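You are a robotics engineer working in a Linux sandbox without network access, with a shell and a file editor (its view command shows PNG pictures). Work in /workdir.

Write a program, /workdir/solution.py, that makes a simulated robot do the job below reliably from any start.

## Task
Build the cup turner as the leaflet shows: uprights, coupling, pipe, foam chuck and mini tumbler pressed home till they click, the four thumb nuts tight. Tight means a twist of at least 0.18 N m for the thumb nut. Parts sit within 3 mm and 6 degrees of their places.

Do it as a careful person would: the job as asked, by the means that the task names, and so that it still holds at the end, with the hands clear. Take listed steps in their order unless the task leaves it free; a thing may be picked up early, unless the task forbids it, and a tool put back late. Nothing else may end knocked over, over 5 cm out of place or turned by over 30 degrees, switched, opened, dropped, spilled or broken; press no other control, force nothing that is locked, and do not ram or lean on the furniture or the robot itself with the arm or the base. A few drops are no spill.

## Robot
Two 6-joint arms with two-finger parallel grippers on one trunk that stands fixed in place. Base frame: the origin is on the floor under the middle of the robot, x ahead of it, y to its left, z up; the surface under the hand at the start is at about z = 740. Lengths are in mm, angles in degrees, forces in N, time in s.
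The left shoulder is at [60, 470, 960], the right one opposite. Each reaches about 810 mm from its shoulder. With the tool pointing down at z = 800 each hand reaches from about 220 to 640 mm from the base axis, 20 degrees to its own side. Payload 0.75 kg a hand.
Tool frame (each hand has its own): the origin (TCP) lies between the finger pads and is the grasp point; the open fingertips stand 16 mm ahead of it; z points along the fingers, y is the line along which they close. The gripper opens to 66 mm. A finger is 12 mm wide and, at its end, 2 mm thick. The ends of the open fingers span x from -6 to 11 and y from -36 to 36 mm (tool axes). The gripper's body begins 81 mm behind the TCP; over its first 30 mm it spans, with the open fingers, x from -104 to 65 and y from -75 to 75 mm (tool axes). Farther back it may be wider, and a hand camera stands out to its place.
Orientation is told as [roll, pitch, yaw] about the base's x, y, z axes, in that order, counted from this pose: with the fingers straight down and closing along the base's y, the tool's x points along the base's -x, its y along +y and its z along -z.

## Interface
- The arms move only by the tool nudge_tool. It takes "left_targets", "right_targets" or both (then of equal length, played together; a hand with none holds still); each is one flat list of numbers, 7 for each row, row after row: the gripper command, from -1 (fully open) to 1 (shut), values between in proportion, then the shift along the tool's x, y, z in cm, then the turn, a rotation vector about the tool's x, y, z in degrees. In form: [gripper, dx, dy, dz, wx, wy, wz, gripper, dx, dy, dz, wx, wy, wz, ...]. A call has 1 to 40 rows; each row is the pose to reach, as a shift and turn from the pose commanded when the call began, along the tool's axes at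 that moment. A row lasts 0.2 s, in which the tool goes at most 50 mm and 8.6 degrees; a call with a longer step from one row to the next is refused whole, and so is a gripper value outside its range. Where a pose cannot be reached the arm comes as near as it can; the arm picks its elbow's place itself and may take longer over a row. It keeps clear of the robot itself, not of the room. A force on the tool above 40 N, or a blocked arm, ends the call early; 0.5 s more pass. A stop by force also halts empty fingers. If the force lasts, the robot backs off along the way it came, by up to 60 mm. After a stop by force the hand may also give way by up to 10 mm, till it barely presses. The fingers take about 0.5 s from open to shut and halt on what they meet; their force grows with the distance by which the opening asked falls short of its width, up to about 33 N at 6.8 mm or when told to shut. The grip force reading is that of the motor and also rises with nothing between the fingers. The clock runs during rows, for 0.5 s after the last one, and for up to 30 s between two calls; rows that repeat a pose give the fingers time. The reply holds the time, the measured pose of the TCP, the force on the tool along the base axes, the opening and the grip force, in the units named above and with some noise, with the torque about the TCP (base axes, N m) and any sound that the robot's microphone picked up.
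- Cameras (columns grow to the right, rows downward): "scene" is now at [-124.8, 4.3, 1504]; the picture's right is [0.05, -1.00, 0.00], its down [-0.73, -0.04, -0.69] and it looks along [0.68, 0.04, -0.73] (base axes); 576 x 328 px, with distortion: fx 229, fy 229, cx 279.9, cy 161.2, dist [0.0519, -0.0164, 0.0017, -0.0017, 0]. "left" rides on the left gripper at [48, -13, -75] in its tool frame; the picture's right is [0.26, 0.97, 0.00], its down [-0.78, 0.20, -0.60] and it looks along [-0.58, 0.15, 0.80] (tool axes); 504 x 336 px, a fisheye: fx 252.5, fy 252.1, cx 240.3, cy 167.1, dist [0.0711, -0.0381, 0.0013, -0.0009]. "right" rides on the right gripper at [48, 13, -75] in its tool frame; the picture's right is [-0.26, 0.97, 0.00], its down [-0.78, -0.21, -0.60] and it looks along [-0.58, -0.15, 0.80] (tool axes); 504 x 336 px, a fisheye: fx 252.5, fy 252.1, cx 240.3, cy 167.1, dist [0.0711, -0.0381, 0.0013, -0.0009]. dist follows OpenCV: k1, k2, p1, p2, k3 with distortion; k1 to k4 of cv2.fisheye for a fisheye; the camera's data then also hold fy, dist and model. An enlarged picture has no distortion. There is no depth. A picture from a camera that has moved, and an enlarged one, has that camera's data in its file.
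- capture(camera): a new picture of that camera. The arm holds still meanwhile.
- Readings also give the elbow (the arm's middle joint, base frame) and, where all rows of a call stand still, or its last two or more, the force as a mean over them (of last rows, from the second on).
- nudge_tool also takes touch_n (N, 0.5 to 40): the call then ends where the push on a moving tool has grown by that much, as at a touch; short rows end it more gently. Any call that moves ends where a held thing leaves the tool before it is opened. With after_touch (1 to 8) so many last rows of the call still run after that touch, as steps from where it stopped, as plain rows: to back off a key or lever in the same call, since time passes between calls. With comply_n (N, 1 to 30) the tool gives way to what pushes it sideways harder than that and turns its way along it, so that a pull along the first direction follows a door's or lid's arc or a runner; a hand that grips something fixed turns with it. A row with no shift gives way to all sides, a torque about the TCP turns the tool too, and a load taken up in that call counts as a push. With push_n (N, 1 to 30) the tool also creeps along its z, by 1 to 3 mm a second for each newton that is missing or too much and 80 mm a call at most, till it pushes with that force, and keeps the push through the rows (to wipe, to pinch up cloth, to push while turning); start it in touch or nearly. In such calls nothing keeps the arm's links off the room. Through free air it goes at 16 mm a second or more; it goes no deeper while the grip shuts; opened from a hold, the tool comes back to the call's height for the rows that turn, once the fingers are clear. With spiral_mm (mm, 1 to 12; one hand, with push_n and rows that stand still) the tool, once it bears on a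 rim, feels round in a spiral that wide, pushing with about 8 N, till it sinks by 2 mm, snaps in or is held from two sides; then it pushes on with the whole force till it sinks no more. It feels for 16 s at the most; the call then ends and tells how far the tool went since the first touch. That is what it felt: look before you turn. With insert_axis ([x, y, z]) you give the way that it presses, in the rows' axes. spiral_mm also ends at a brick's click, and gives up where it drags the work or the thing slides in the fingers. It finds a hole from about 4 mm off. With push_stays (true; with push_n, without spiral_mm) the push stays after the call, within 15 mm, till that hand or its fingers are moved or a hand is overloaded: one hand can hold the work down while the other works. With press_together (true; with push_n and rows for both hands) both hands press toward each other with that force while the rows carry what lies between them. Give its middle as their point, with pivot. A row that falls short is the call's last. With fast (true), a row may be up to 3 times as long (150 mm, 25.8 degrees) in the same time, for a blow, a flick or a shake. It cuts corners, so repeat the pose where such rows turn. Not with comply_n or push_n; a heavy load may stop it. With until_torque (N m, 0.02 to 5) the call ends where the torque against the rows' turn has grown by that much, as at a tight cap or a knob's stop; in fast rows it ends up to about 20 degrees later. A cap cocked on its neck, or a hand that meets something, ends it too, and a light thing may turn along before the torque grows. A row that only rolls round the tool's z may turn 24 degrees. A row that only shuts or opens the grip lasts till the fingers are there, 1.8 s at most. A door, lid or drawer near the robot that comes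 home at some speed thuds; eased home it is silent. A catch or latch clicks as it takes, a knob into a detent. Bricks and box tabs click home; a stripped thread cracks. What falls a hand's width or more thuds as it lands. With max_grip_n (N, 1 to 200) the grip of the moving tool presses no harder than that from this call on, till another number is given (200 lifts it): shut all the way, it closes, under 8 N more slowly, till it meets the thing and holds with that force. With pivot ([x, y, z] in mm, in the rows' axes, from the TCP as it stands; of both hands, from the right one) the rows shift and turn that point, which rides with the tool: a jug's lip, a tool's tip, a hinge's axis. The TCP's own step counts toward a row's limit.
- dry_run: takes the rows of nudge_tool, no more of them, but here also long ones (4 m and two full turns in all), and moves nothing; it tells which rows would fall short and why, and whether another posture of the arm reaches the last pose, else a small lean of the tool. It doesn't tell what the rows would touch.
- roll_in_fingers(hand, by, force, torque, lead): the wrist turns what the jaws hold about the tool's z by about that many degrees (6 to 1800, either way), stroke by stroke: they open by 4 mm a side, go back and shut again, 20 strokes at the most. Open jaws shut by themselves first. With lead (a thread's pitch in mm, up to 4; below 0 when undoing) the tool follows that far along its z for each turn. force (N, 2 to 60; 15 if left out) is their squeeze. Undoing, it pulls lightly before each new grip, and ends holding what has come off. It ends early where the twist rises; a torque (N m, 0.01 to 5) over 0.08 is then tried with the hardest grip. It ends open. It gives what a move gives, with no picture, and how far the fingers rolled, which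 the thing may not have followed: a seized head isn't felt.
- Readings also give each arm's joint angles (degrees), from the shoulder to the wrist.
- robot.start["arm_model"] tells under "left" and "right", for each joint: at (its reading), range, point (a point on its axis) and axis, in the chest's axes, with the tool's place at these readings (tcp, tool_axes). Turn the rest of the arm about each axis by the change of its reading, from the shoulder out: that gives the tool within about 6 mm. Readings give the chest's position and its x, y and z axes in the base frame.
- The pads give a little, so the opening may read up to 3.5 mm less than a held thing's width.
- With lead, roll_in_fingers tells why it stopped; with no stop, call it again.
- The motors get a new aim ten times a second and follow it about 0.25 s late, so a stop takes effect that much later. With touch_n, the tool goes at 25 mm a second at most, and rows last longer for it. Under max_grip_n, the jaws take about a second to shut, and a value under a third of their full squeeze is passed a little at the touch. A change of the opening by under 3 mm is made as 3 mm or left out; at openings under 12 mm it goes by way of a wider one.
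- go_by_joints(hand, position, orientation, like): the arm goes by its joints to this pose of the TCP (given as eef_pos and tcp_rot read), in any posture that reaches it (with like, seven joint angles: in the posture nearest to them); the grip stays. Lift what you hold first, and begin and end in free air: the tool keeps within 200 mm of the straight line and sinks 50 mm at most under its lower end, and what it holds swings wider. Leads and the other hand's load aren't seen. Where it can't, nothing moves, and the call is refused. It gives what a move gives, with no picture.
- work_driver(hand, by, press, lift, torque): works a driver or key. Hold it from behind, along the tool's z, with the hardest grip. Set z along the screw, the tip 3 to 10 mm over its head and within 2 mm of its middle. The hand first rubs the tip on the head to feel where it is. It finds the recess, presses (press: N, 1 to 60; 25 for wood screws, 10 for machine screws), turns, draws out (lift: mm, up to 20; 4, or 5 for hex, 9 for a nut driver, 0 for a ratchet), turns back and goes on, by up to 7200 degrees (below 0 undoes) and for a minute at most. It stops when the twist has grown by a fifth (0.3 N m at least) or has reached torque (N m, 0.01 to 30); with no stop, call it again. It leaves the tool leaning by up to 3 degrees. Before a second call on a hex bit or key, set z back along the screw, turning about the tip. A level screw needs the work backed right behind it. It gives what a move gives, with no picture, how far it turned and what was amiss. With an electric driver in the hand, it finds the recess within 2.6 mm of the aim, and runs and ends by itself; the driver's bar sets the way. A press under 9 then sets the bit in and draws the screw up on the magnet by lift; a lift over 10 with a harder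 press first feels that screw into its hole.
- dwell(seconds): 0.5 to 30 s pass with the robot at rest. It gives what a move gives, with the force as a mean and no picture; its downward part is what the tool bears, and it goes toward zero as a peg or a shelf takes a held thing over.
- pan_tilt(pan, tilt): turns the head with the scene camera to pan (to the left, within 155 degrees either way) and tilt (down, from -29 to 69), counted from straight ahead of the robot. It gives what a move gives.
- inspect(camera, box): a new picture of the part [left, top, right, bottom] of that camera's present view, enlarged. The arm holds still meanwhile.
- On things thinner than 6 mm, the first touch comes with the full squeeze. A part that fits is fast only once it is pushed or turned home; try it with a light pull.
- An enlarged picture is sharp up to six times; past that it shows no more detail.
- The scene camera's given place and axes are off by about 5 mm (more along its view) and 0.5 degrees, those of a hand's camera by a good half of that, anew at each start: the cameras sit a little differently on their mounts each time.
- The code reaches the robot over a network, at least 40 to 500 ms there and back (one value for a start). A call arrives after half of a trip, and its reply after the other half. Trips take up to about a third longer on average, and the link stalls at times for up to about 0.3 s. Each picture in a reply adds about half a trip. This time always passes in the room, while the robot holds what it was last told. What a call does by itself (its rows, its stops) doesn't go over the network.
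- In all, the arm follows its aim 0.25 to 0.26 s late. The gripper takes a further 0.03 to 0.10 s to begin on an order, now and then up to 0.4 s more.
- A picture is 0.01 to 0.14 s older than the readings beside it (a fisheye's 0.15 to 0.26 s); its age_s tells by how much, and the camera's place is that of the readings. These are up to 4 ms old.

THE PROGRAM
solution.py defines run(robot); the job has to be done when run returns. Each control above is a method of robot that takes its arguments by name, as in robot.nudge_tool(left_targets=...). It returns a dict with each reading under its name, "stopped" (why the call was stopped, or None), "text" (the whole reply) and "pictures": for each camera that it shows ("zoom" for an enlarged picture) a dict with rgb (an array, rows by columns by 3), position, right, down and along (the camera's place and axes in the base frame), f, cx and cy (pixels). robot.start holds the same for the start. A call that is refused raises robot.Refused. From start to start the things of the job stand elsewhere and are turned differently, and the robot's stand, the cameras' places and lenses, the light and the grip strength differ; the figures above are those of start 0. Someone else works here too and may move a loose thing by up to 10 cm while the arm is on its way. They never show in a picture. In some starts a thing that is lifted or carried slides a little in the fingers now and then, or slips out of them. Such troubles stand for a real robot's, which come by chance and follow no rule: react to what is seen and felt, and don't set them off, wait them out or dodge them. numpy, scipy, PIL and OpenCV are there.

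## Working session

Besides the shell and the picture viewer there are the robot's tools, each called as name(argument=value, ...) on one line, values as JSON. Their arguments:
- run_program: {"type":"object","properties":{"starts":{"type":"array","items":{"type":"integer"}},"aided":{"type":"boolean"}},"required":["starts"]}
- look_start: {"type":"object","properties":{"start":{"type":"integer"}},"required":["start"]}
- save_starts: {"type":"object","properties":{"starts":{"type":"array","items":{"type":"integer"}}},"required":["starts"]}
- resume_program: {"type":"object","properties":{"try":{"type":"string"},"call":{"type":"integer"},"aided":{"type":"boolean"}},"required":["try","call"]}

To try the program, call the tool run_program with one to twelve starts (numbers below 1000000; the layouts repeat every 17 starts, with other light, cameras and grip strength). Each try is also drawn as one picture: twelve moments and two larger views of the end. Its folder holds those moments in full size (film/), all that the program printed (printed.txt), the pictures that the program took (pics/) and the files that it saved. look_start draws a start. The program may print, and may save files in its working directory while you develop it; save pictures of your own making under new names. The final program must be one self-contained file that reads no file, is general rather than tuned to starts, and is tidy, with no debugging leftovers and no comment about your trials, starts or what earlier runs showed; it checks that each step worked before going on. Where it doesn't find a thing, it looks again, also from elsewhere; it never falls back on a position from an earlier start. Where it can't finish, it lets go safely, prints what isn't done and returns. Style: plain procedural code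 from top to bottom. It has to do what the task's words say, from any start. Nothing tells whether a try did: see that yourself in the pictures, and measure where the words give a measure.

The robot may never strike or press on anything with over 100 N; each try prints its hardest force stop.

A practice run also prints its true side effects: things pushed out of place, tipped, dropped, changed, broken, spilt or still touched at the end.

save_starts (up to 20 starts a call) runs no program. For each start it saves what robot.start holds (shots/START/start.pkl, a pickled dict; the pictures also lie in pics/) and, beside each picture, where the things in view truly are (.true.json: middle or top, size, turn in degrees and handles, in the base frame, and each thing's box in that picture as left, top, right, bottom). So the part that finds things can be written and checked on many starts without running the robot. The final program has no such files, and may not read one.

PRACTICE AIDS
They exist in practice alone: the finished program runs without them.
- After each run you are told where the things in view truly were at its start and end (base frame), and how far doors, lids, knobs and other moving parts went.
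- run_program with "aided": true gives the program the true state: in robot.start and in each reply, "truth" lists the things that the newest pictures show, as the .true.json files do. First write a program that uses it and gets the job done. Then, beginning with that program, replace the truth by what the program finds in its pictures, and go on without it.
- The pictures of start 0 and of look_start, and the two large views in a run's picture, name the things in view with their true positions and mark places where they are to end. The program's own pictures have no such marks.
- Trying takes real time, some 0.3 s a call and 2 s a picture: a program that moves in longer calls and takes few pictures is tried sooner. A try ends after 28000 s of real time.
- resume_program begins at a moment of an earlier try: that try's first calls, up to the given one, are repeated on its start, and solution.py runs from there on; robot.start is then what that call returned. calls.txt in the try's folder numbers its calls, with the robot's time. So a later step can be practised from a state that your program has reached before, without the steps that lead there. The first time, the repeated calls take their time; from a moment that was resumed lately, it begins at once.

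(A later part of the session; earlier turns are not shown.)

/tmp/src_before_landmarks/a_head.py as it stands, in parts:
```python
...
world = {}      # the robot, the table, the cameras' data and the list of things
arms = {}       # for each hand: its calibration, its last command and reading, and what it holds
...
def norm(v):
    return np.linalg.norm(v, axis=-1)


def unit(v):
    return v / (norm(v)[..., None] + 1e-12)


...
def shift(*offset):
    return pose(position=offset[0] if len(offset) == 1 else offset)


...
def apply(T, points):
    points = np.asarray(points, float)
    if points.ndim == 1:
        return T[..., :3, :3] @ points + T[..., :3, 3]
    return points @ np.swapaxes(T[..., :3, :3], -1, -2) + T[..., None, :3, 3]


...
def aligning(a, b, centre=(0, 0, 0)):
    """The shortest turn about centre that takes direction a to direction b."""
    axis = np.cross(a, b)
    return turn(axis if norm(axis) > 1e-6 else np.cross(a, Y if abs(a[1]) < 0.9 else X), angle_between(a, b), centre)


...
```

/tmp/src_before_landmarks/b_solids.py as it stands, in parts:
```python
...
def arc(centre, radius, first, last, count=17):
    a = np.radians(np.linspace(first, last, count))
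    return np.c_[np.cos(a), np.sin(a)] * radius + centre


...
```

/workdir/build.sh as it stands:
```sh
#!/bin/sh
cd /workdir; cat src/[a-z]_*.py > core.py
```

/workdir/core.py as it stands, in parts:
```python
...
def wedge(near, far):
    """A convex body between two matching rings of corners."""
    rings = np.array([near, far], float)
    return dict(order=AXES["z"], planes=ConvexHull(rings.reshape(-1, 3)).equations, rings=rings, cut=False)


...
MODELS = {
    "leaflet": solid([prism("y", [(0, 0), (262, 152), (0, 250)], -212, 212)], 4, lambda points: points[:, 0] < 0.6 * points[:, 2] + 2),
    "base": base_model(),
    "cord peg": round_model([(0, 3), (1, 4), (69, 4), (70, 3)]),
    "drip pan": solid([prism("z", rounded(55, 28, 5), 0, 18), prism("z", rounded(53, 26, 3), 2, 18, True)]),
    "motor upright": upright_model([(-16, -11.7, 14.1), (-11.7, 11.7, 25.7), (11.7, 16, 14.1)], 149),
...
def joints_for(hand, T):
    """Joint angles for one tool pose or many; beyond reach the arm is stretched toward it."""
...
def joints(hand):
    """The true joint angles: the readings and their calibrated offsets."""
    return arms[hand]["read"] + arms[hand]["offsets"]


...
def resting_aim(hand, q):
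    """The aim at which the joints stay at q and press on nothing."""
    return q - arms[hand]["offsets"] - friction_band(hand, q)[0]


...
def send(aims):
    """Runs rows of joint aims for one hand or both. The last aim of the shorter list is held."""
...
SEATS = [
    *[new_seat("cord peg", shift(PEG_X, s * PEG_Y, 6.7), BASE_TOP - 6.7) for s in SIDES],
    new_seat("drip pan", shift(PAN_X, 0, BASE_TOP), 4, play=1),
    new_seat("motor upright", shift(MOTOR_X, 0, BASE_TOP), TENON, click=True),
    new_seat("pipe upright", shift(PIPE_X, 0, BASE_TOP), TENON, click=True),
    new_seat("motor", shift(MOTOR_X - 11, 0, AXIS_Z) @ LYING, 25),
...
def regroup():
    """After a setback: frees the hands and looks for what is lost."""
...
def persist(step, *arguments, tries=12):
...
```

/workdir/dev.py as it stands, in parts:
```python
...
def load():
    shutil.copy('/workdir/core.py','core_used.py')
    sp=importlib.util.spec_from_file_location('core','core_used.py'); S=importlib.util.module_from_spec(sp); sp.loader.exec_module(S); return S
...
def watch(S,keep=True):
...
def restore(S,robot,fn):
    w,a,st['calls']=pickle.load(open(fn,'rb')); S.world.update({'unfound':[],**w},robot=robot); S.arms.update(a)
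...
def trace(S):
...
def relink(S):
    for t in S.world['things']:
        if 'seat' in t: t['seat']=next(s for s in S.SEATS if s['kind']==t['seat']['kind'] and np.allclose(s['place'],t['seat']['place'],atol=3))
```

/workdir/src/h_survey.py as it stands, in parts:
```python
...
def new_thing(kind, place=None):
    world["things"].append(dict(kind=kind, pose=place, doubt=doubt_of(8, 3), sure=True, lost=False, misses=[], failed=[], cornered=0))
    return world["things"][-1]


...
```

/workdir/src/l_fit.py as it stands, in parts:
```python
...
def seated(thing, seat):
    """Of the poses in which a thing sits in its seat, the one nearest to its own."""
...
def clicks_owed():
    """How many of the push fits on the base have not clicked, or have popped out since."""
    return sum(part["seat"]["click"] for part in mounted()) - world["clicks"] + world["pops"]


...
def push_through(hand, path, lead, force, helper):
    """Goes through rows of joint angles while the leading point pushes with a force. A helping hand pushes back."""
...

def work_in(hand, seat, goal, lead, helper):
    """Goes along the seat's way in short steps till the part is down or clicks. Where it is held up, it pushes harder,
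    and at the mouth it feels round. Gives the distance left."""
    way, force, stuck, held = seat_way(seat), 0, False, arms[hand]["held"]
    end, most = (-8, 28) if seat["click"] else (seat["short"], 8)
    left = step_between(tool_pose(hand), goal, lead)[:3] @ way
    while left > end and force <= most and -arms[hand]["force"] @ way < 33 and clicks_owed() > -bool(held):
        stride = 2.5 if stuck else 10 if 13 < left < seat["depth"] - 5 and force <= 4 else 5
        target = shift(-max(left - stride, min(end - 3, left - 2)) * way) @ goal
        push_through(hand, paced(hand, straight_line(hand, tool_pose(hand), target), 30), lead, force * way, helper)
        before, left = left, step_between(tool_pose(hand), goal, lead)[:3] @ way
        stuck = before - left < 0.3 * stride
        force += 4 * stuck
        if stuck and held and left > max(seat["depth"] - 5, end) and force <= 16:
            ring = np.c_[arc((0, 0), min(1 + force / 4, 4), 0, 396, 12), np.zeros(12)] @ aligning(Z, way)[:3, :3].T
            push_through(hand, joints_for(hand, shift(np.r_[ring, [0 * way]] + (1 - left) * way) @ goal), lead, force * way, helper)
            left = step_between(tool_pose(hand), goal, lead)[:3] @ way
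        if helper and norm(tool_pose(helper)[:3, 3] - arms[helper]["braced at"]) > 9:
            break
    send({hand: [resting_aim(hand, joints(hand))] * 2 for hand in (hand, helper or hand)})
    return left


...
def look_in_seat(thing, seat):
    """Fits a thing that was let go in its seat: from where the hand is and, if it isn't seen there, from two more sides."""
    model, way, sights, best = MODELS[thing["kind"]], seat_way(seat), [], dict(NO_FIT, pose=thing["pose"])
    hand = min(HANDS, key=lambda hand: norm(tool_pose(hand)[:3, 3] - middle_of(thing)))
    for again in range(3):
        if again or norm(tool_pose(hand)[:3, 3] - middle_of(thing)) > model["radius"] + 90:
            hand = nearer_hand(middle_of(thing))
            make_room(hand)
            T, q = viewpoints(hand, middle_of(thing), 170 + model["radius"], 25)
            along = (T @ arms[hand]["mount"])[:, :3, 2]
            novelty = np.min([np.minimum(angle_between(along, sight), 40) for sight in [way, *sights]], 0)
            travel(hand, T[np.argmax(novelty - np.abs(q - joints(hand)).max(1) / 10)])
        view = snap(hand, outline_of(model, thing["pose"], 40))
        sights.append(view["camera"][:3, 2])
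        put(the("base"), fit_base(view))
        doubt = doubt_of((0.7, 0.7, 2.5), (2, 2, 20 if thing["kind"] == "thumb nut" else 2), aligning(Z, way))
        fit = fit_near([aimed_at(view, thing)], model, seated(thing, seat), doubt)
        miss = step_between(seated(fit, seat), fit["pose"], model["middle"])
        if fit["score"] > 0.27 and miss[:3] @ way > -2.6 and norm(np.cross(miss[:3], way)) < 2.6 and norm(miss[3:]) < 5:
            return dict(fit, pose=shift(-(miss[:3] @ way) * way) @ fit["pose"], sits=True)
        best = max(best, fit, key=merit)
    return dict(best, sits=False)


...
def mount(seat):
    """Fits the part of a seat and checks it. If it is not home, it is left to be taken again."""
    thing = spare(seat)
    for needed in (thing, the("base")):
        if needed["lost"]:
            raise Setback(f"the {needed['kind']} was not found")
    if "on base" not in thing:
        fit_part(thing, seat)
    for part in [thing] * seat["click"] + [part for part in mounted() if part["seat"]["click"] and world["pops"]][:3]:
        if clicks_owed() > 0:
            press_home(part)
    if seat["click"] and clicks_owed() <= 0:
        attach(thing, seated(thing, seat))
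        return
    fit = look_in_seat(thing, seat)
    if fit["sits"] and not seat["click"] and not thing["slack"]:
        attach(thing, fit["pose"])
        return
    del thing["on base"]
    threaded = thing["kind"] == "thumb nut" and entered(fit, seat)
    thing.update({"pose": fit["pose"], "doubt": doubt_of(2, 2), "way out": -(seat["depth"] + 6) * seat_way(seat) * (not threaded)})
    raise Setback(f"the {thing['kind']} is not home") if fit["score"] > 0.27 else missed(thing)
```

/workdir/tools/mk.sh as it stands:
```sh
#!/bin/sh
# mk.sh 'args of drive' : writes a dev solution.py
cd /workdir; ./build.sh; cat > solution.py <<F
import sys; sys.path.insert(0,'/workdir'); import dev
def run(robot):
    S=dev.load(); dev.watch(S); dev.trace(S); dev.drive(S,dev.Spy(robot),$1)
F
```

```bash
cd /workdir; cat > /tmp/e2.py <<'E'
import sys; sys.path.insert(0,'/tmp'); from ed import *
sub('src/l_fit.py','''def work_in(hand, seat, goal, lead, helper):''','''def feel_round(hand, centre, lead, force, helper=None):
    """Leads the tool round a pose in a small circle while it pushes; the harder the push, the wider the circle."""
    ring = np.c_[arc((0, 0), min(1 + norm(force) / 4, 4), 0, 396, 12), np.zeros(12)] @ aligning(Z, unit(force))[:3, :3].T
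    push_through(hand, joints_for(hand, shift(np.r_[ring, [0 * force]]) @ centre), lead, force, helper)


def work_in(hand, seat, goal, lead, helper):''')
sub('src/l_fit.py','''            ring = np.c_[arc((0, 0), min(1 + force / 4, 4), 0, 396, 12), np.zeros(12)] @ aligning(Z, way)[:3, :3].T
            push_through(hand, joints_for(hand, shift(np.r_[ring, [0 * way]] + (1 - left) * way) @ goal), lead, force * way, helper)
''','''            feel_round(hand, shift((1 - left) * way) @ goal, lead, force * way, helper)
''')
sub('src/l_fit.py','''    send({hand: [resting_aim(hand, joints(hand))] * 2 for hand in (hand, helper or hand)})
    return left''','''    if seat["kind"] == "drip pan":
        feel_round(hand, goal, lead, 6 * way)
    send({hand: [resting_aim(hand, joints(hand))] * 2 for hand in (hand, helper or hand)})
    return left''')
sub('src/l_fit.py','''and at the mouth it feels round. Gives the distance left."""''','''and at the mouth it feels round. The pan can ride on a rib unfelt, so it is always rubbed in. Gives the distance left."""''')
sub('src/l_fit.py','''        if fit["score"] > 0.27 and miss[:3] @ way > -2.6 and norm(np.cross(miss[:3], way)) < 2.6 and norm(miss[3:]) < 5:''','''        raised_by = (apply(seated(fit, seat), model["corners"]) - apply(fit["pose"], model["corners"])) @ way
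        out = raised_by.max() if thing["kind"] == "drip pan" and thing["refits"] < 2 else -miss[:3] @ way
        if fit["score"] > 0.27 and out < 2.6 and norm(np.cross(miss[:3], way)) < 2.6 and norm(miss[3:]) < 5:''')
sub('src/l_fit.py','''    del thing["on base"]
''','''    del thing["on base"]
    thing["refits"] += 1
''')
sub('src/h_survey.py','failed=[], cornered=0))','failed=[], cornered=0, refits=0))')
E
python /tmp/e2.py; ./build.sh; grep -n "corners" src/b_solids.py; grep -n "def unit\|def norm\|def aligning" -A4 src/a_head.py
cat > solution.py <<'E'
import sys,os,pickle; sys.path.insert(0,'/workdir'); import dev
def run(robot):
    S=dev.load(); dev.watch(S); dev.trace(S); r=dev.Spy(robot)
    run,n,k=('053_start285',172,4) if '285' in os.getcwd() else ('053_start269',161,3)
    dev.restore(S,r,f'/workdir/runs/{run}/state_{k}.pkl')
    d=pickle.load(open(f'/workdir/runs/{run}/ov/{n}.pkl','rb')); S.world.update(d['world']); S.arms.update(d['arms']); dev.relink(S)
    for t in S.world['things']: t['refits']=0
    th=S.world['things'][d['index']]; th['pose']=S.shift(d['spot']+40*S.Z-S.MODELS[th['kind']]['middle']); th['lost']=True
    try:
        S.regroup(); S.persist(S.next_step,S.SEATS[k:],tries=6)
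    except S.Setback as e: print('FAILED',e)
    print('END',dev.st['calls'],dev.st['t'],S.clicks_owed())
E
```

```text
34:    """A convex body between two matching rings of corners."""
104:                corners=np.array(list(itertools.product(*zip(low, high)))))
39:def norm(v):
40-    return np.linalg.norm(v, axis=-1)
41-
42-
43:def unit(v):
44-    return v / (norm(v)[..., None] + 1e-12)
45-
46-
47-def pose(rotation=np.eye(3), position=(0, 0, 0)):
--
101:def aligning(a, b, centre=(0, 0, 0)):
102-    """The shortest turn about centre that takes direction a to direction b."""
103-    axis = np.cross(a, b)
104-    return turn(axis if norm(axis) > 1e-6 else np.cross(a, Y if abs(a[1]) < 0.9 else X), angle_between(a, b), centre)
105-
```

resume_program(try="053_start285", call=245)

```text
start 285: the program ran to its end; ended at 599 s after 63 calls; force stops 0; side effects: none; picture: runs/055_start285/film.png
truly, at the start (base frame, mm): turner base middle [591.0, 186.0, 753.0], turned 148.0 degrees; motor clamp middle [576.0, 550.0, 767.0], turned -40.0 degrees; thick washer middle [473.0, 541.0, 760.0], turned 90.0 degrees; thick washer middle [473.0, 487.0, 760.0], turned 90.0 degrees; pipe clamp middle [565.0, 468.0, 760.0], turned -90.0 degrees; thick washer middle [473.0, 433.0, 760.0], turned 90.0 degrees; thick washer middle [473.0, 379.0, 760.0], turned 90.0 degrees; gear motor middle [685.0, 391.0, 777.0], turned 179.0 degrees; drip pan middle [550.0, -158.0, 758.0], turned -89.0 degrees; cord peg middle [551.0, -264.0, 786.0], turned 91.0 degrees; cord peg middle [551.0, -300.0, 786.0], turned 91.0 degrees; motor upright middle [685.0, 540.0, 823.0], turned -90.0 degrees; thumb nut middle [473.0, -57.0, 748.0], turned 154.0 degrees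; thumb nut middle [410.0, -157.0, 748.0], turned 0.0 degrees; pipe upright middle [685.0, 468.0, 816.0], turned -90.0 degrees; thumb nut middle [481.0, -236.0, 762.0], turned 91.0 degrees
truly, at the end (base frame, mm): turner base middle [462.0, 157.0, 753.0], turned -90.0 degrees; motor clamp middle [576.0, 551.0, 767.0], turned -40.0 degrees; thick washer middle [473.0, 541.0, 760.0], turned 90.0 degrees; thick washer middle [473.0, 487.0, 760.0], turned 90.0 degrees; pipe clamp middle [555.0, 468.0, 760.0], turned -93.0 degrees; thick washer middle [473.0, 379.0, 760.0], turned 90.0 degrees; gear motor middle [685.0, 390.0, 777.0], turned 0.0 degrees; drip pan middle [461.0, 72.0, 770.0], turned 89.0 degrees; cord peg middle [510.0, 223.0, 781.0], turned -150.0 degrees; cord peg middle [414.0, 223.0, 781.0], turned -89.0 degrees; motor upright middle [462.0, 282.0, 820.0], turned -90.0 degrees; thumb nut middle [473.0, -57.0, 748.0], turned 154.0 degrees; thumb nut middle [410.0, -157.0, 748.0], turned 0.0 degrees; pipe upright middle [462.0, 165.0, 813.0], turned -90.0 degrees; thumb nut middle [481.0, -236.0, 762.0], turned 91.0 degrees; thumb nut middle [460.0, -286.0, 757.0], turned 152.0 degrees
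END 289 599.0 0
```

resume_program(try="053_start269", call=174)

```text
start 269: the program ran to its end; ended at 390 s after 43 calls; force stops 0; side effects: none; picture: runs/056_start269/film.png
truly, at the start (base frame, mm): turner base middle [562.0, -108.0, 753.0], turned -90.0 degrees; motor clamp middle [457.0, 385.0, 764.0], turned -141.0 degrees; thick washer middle [373.0, 341.0, 760.0], turned 90.0 degrees; thick washer middle [373.0, 287.0, 760.0], turned 90.0 degrees; pipe clamp middle [318.0, 304.0, 750.0], turned -1.0 degrees; thick washer middle [373.0, 233.0, 760.0], turned 90.0 degrees; thick washer middle [373.0, 179.0, 760.0], turned 90.0 degrees; gear motor middle [585.0, 191.0, 777.0], turned 179.0 degrees; drip pan middle [462.0, -365.0, 758.0], turned -92.0 degrees; cord peg middle [458.0, -471.0, 786.0], turned 88.0 degrees; cord peg middle [457.0, -507.0, 786.0], turned 88.0 degrees; motor upright middle [644.0, 353.0, 823.0], turned 11.0 degrees; thumb nut middle [363.0, -287.0, 749.0], turned -59.0 degrees; thumb nut middle [392.0, -385.0, 762.0], turned 88.0 degrees; pipe upright middle [585.0, 268.0, 816.0], turned -90.0 degrees; thumb nut middle [372.0, -443.0, 758.0], turned -134.0 degrees
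truly, at the end (base frame, mm): turner base middle [360.0, -37.0, 753.0], turned -90.0 degrees; motor clamp middle [457.0, 385.0, 764.0], turned -141.0 degrees; thick washer middle [373.0, 341.0, 760.0], turned 90.0 degrees; thick washer middle [373.0, 287.0, 760.0], turned 90.0 degrees; pipe clamp middle [318.0, 304.0, 750.0], turned -1.0 degrees; thick washer middle [373.0, 233.0, 760.0], turned 90.0 degrees; thick washer middle [373.0, 179.0, 760.0], turned 90.0 degrees; gear motor middle [585.0, 191.0, 777.0], turned 179.0 degrees; drip pan middle [360.0, -120.0, 770.0], turned -90.0 degrees; cord peg middle [409.0, 30.0, 781.0], turned 120.0 degrees; cord peg middle [312.0, 29.0, 781.0], turned 150.0 degrees; motor upright middle [361.0, 88.0, 820.0], turned -90.0 degrees; thumb nut middle [363.0, -287.0, 749.0], turned -59.0 degrees; thumb nut middle [392.0, -385.0, 762.0], turned 88.0 degrees; pipe upright middle [585.0, 268.0, 816.0], turned -90.0 degrees; thumb nut middle [372.0, -443.0, 758.0], turned -134.0 degrees
END 200 389.9 0
```

```bash
cd /workdir; grep -h "search\|PRINT\|PLAN" runs/055_start285/log.txt | cut -c1-170 | head -30; tools/mk.sh 'last=3'
```

```text
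[234 478s]   #3 search pipe upright scene sc 0.19 su 0 ov 0.20 [691.4 428.  774.6] up [1.0, -0.0, -0.0] 2.2s
[235 478s]   #4 search pipe upright scene sc 0.20 su 0 ov 0.22 [689.5 430.4 774.9] up [1.0, -0.0, 0.01] 2.2s
[236 478s]   #5 search pipe upright scene sc 0.20 su 0 ov 0.21 [690.6 428.4 775. ] up [1.0, -0.0, 0.01] 2.0s
[237 478s]   #6 search pipe upright scene sc 0.19 su 1 ov 0.23 [692.7 448.  765.7] up [1.0, -0.01, 0.03] 2.2s
[238 478s]   #7 search pipe upright scene sc 0.46 su 0 ov 0.19 [407.7   7.  811.8] up [-0.0, 1.0, 0.02] 2.4s
[239 478s]   #8 search pipe upright scene sc 0.37 su 0 ov 0.19 [384.6   7.1 811.1] up [0.0, 1.0, -0.01] 2.2s
[240 478s]   #9 search pipe upright scene sc 0.25 su 1 ov 0.14 [433.9 221.3 771.2] up [1.0, -0.02, 0.02] 2.5s
[241 478s]   #10 search pipe upright scene sc 0.30 su 2 ov 0.11 [443.5 221.2 772.1] up [1.0, -0.02, -0.06] 2.0s
[242 478s]   #11 search pipe upright scene sc 0.69 su 0 ov 0.31 [650.7 420.7 796.3] up [-0.82, 0.33, 0.47] 17.0s
[242 478s] PLAN pipe upright left w 39.400000000000006  here tcp [610.9 403.1 816.5] z [0.33, 0.25, -0.91] x [0.06, -0.97, -0.25] 2.3s
[244 523s]   #13 search pipe upright left sc 0.52 su -12 ov 0.27 [648.8 419.9 798.7] up [-0.82, 0.33, 0.47] 3.1s
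[252 539s] PLAN pipe upright left w 39.400000000000006  stop tcp [575.  286.4 844.5] z [-0.01, -0.73, -0.69] x [-0.03, -0.69, 0.73] 2.3s
[258 553s] PLAN pipe upright left w 20 firm here tcp [606.3 268.4 826.6] z [0.27, 0.0, -0.96] x [-0.96, 0.0, -0.27] 0.1s
[267 568s] PLAN pipe upright left w 20 firm seat tcp [458.2 167.1 832.1] z [0.25, 0.0, -0.97] x [-0.97, -0.0, -0.25] 0.2s
```

run_program(starts=[270,218,224,294])

```text
start 270: the program ran to its end; ended at 386 s after 160 calls; force stops 0; side effects: none; picture: runs/057_start270/film.png
truly, at the start (base frame, mm): turner base middle [449.0, 60.0, 753.0], turned 146.0 degrees; motor clamp middle [413.0, 488.0, 767.0], turned -89.0 degrees; thick washer middle [321.0, 488.0, 760.0], turned 91.0 degrees; thick washer middle [322.0, 434.0, 760.0], turned 91.0 degrees; pipe clamp middle [414.0, 416.0, 760.0], turned -89.0 degrees; thick washer middle [322.0, 380.0, 760.0], turned 91.0 degrees; thick washer middle [323.0, 326.0, 760.0], turned 91.0 degrees; gear motor middle [535.0, 341.0, 777.0], turned 180.0 degrees; drip pan middle [425.0, -206.0, 758.0], turned -89.0 degrees; cord peg middle [427.0, -312.0, 786.0], turned 91.0 degrees; cord peg middle [427.0, -348.0, 786.0], turned 91.0 degrees; motor upright middle [533.0, 490.0, 823.0], turned -89.0 degrees; thumb nut middle [355.0, -176.0, 762.0], turned 91.0 degrees; thumb nut middle [360.0, -132.0, 750.0], turned -104.0 degrees; pipe upright middle [534.0, 418.0, 816.0], turned -89.0 degrees; thumb nut middle [365.0, -328.0, 759.0], turned 162.0 degrees
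truly, at the end (base frame, mm): turner base middle [297.0, 90.0, 753.0], turned -90.0 degrees; motor clamp middle [413.0, 488.0, 767.0], turned -89.0 degrees; thick washer middle [321.0, 488.0, 760.0], turned 91.0 degrees; thick washer middle [322.0, 434.0, 760.0], turned 91.0 degrees; pipe clamp middle [414.0, 416.0, 760.0], turned -89.0 degrees; thick washer middle [322.0, 380.0, 760.0], turned 91.0 degrees; thick washer middle [323.0, 326.0, 760.0], turned 91.0 degrees; gear motor middle [535.0, 341.0, 777.0], turned 180.0 degrees; drip pan middle [298.0, 5.0, 770.0], turned -90.0 degrees; cord peg middle [345.0, 156.0, 781.0], turned 90.0 degrees; cord peg middle [249.0, 156.0, 781.0], turned 45.0 degrees; motor upright middle [533.0, 490.0, 823.0], turned -89.0 degrees; thumb nut middle [355.0, -176.0, 762.0], turned 91.0 degrees; thumb nut middle [360.0, -132.0, 750.0], turned -104.0 degrees; pipe upright middle [534.0, 418.0, 816.0], turned -89.0 degrees; thumb nut middle [365.0, -328.0, 759.0], turned 162.0 degrees
[102 252s] Setback: the cord peg is not seen in the fingers.
END 160 385.9 owed 0 real 515 cpu 102

start 218: the program ran to its end; ended at 359 s after 153 calls; force stops 0; side effects: none; picture: runs/057_start218/film.png
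truly, at the start (base frame, mm): turner base middle [562.0, -108.0, 753.0], turned -90.0 degrees; motor clamp middle [457.0, 385.0, 764.0], turned -141.0 degrees; thick washer middle [373.0, 341.0, 760.0], turned 90.0 degrees; thick washer middle [373.0, 287.0, 760.0], turned 90.0 degrees; pipe clamp middle [318.0, 304.0, 750.0], turned -1.0 degrees; thick washer middle [373.0, 233.0, 760.0], turned 90.0 degrees; thick washer middle [373.0, 179.0, 760.0], turned 90.0 degrees; gear motor middle [585.0, 191.0, 777.0], turned 179.0 degrees; drip pan middle [462.0, -365.0, 758.0], turned -92.0 degrees; cord peg middle [458.0, -471.0, 786.0], turned 88.0 degrees; cord peg middle [457.0, -507.0, 786.0], turned 88.0 degrees; motor upright middle [644.0, 353.0, 823.0], turned 11.0 degrees; thumb nut middle [363.0, -287.0, 749.0], turned -59.0 degrees; thumb nut middle [392.0, -385.0, 762.0], turned 88.0 degrees; pipe upright middle [585.0, 268.0, 816.0], turned -90.0 degrees; thumb nut middle [372.0, -443.0, 758.0], turned -134.0 degrees
truly, at the end (base frame, mm): turner base middle [360.0, -34.0, 753.0], turned -90.0 degrees; motor clamp middle [457.0, 385.0, 764.0], turned -141.0 degrees; thick washer middle [373.0, 341.0, 760.0], turned 90.0 degrees; thick washer middle [373.0, 287.0, 760.0], turned 90.0 degrees; pipe clamp middle [318.0, 304.0, 750.0], turned -1.0 degrees; thick washer middle [373.0, 233.0, 760.0], turned 90.0 degrees; thick washer middle [373.0, 179.0, 760.0], turned 90.0 degrees; gear motor middle [585.0, 191.0, 777.0], turned 179.0 degrees; drip pan middle [359.0, -120.0, 770.0], turned -90.0 degrees; cord peg middle [408.0, 32.0, 781.0], turned 122.0 degrees; cord peg middle [311.0, 32.0, 781.0], turned 150.0 degrees; motor upright middle [644.0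, 353.0, 823.0], turned 11.0 degrees; thumb nut middle [363.0, -287.0, 749.0], turned -59.0 degrees; thumb nut middle [392.0, -385.0, 762.0], turned 88.0 degrees; pipe upright middle [585.0, 268.0, 816.0], turned -90.0 degrees; thumb nut middle [372.0, -443.0, 758.0], turned -134.0 degrees
END 153 358.7 owed 0 real 493 cpu 115

start 224: the program ran to its end; ended at 268 s after 138 calls; force stops 0; side effects: none; picture: runs/057_start224/film.png
truly, at the start (base frame, mm): turner base middle [449.0, -3.0, 753.0], turned -13.0 degrees; motor clamp middle [415.0, 440.0, 767.0], turned -90.0 degrees; thick washer middle [323.0, 441.0, 760.0], turned 90.0 degrees; thick washer middle [323.0, 387.0, 760.0], turned 90.0 degrees; pipe clamp middle [418.0, 389.0, 760.0], turned -96.0 degrees; thick washer middle [323.0, 333.0, 760.0], turned 90.0 degrees; thick washer middle [323.0, 279.0, 760.0], turned 90.0 degrees; gear motor middle [535.0, 291.0, 777.0], turned 179.0 degrees; drip pan middle [397.0, -265.0, 758.0], turned -91.0 degrees; cord peg middle [395.0, -371.0, 786.0], turned 89.0 degrees; cord peg middle [394.0, -407.0, 786.0], turned 89.0 degrees; motor upright middle [535.0, 440.0, 823.0], turned -90.0 degrees; thumb nut middle [328.0, -232.0, 762.0], turned 89.0 degrees; thumb nut middle [327.0, -286.0, 762.0], turned 89.0 degrees; pipe upright middle [535.0, 368.0, 816.0], turned -90.0 degrees; thumb nut middle [342.0, -374.0, 757.0], turned -37.0 degrees
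truly, at the end (base frame, mm): turner base middle [311.0, 6.0, 753.0], turned -90.0 degrees; motor clamp middle [415.0, 440.0, 767.0], turned -90.0 degrees; thick washer middle [323.0, 441.0, 760.0], turned 90.0 degrees; thick washer middle [323.0, 387.0, 760.0], turned 90.0 degrees; pipe clamp middle [418.0, 389.0, 760.0], turned -96.0 degrees; thick washer middle [323.0, 333.0, 760.0], turned 90.0 degrees; thick washer middle [323.0, 279.0, 760.0], turned 90.0 degrees; gear motor middle [535.0, 291.0, 777.0], turned 179.0 degrees; drip pan middle [310.0, -77.0, 770.0], turned -90.0 degrees; cord peg middle [360.0, 72.0, 781.0], turned 75.0 degrees; cord peg middle [264.0, 73.0, 781.0], turned -180.0 degrees; motor upright middle [535.0, 440.0, 823.0], turned -90.0 degrees; thumb nut middle [328.0, -232.0, 762.0], turned 89.0 degrees; thumb nut middle [327.0, -286.0, 762.0], turned 89.0 degrees; pipe upright middle [535.0, 368.0, 816.0], turned -90.0 degrees; thumb nut middle [342.0, -374.0, 757.0], turned -37.0 degrees
END 138 268.3 owed 0 real 371 cpu 80

start 294: the program ran to its end; ended at 364 s after 145 calls; force stops 0; side effects: none; picture: runs/057_start294/film.png
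truly, at the start (base frame, mm): turner base middle [532.0, 120.0, 753.0], turned -91.0 degrees; motor clamp middle [536.0, 542.0, 767.0], turned -176.0 degrees; thick washer middle [423.0, 541.0, 760.0], turned 90.0 degrees; thick washer middle [423.0, 487.0, 760.0], turned 90.0 degrees; pipe clamp middle [515.0, 468.0, 760.0], turned -90.0 degrees; thick washer middle [423.0, 433.0, 760.0], turned 90.0 degrees; thick washer middle [423.0, 379.0, 760.0], turned 90.0 degrees; gear motor middle [635.0, 391.0, 777.0], turned 179.0 degrees; drip pan middle [504.0, -145.0, 758.0], turned -94.0 degrees; cord peg middle [497.0, -250.0, 786.0], turned 86.0 degrees; cord peg middle [495.0, -286.0, 786.0], turned 86.0 degrees; motor upright middle [635.0, 540.0, 823.0], turned -90.0 degrees; thumb nut middle [411.0, -100.0, 757.0], turned -148.0 degrees; thumb nut middle [433.0, -163.0, 762.0], turned 86.0 degrees; pipe upright middle [635.0, 468.0, 816.0], turned -90.0 degrees; thumb nut middle [455.0, -316.0, 749.0], turned -82.0 degrees
truly, at the end (base frame, mm): turner base middle [414.0, 116.0, 753.0], turned -89.0 degrees; motor clamp middle [536.0, 542.0, 767.0], turned -176.0 degrees; thick washer middle [423.0, 541.0, 760.0], turned 90.0 degrees; thick washer middle [423.0, 487.0, 760.0], turned 90.0 degrees; pipe clamp middle [515.0, 468.0, 760.0], turned -90.0 degrees; thick washer middle [423.0, 433.0, 760.0], turned 90.0 degrees; thick washer middle [423.0, 379.0, 760.0], turned 90.0 degrees; gear motor middle [635.0, 391.0, 777.0], turned 179.0 degrees; drip pan middle [414.0, 30.0, 770.0], turned -89.0 degrees; cord peg middle [461.0, 183.0, 781.0], turned 151.0 degrees; cord peg middle [365.0, 181.0, 781.0], turned -179.0 degrees; motor upright middle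 [635.0, 540.0, 823.0], turned -90.0 degrees; thumb nut middle [411.0, -100.0, 757.0], turned -148.0 degrees; thumb nut middle [433.0, -163.0, 762.0], turned 86.0 degrees; pipe upright middle [635.0, 468.0, 816.0], turned -90.0 degrees; thumb nut middle [455.0, -316.0, 749.0], turned -82.0 degrees
END 145 364.0 owed 0 real 483 cpu 107
```

```bash
cd /workdir; grep -h "look_in_seat" runs/057_*/log.txt | cut -c1-100 | awk 'NR%3==0'; ./build.sh; cp core.py solution.py; sed -n 1,38p solution.py; grep -n "\.run(" tools/fake.py; python - <<'E'
import ast,builtins,symtable
src=open('/workdir/solution.py').read(); top=symtable.symtable(src,'s','exec')
defined={s.get_name() for s in top.get_symbols() if s.is_assigned() or s.is_imported() or s.is_namespace()}
used=set()
def walk(t):
    for s in t.get_symbols():
        if s.is_referenced() and (s.is_global() or t is top): used.add(s.get_name())
    for c in t.get_children(): walk(c)
walk(top)
print('undefined',used-defined-set(dir(builtins))); print('unused',defined-used)
E
grep -n "open(\|pickle\|print(" solution.py
```

```text
[150 351s]   look_in_seat True 0.57 [ 0.3 -0.3  0.   1.2  0.5  0.2]
[135 261s]   look_in_seat True 0.62 [-0.2 -0.2  0.  -0.3  1.5 -0.6]
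[157 378s]   look_in_seat True 0.74 [ 0.6  0.   0.  -1.2 -0.1  0. ]
[142 355s]   look_in_seat True 0.58 [-0.2 -0.6  0.  -0.8 -0.4  0.1]
"""Builds the cup turner in the order of its leaflet.

Lengths are in mm and angles in degrees. A pose is a 4 x 4 matrix; most helpers also take stacks of poses.
Every part has a solid model, whose edges are fitted to enlarged pictures to tell where the part is.
"""
import contextlib
import itertools

import cv2
import numpy as np
from scipy.spatial import ConvexHull
from scipy.spatial.transform import Rotation

X, Y, Z = np.eye(3)
HANDS = ("left", "right")

world = {}      # the robot, the table, the cameras' data and the list of things
arms = {}       # for each hand: its calibration, its last command and reading, and what it holds


class Setback(Exception):
    """A step did not go as planned."""


class OutOfReach(Setback):
    """No hand can do what is needed from where things stand."""


class Lost(Setback):
    """A thing is not where it was thought to be; raising this marks it as lost."""

    def __init__(self, message, thing):
        super().__init__(message)
        thing["lost"] = True


# ---------------------------------------------------------------- poses

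undefined set()
unused {'fits_part', 'run', 'wedge', 'spread_points'}
2344:            print(f"Setback: {setback}.")
2370:        print(f"Giving up, as {reason}.")
2375:        print("Not done:", ", ".join(seat["kind"] for seat in undone) or "a push fit has not clicked")
2377:        print("The cup turner is built.")
```

```bash
cd /workdir; grep -c "fits_part\|wedge(\|spread_points" solution.py; grep -n "fits_part\|wedge(\|spread_points" solution.py | cut -c1-120; cp solution.py /tmp/final_a.py
```

```text
6
145:def wedge(near, far):
392:FINGERS = [solid([wedge(finger_section(s, 0), finger_section(s, 60)), box((-25, 31), sorted((6 * s, 32 * s)), (-75, 
783:def spread_points(points, count):
792:SKINS = {kind: spread_points(np.r_[model["points"], model["hull"]], 70) for kind, model in MODELS.items()}
1476:def fits_part(kind, grip):
1482:GRIPS = {kind: [grip for grip in grips if fits_part(kind, grip)] for kind, grips in GRIPS.items()}
```

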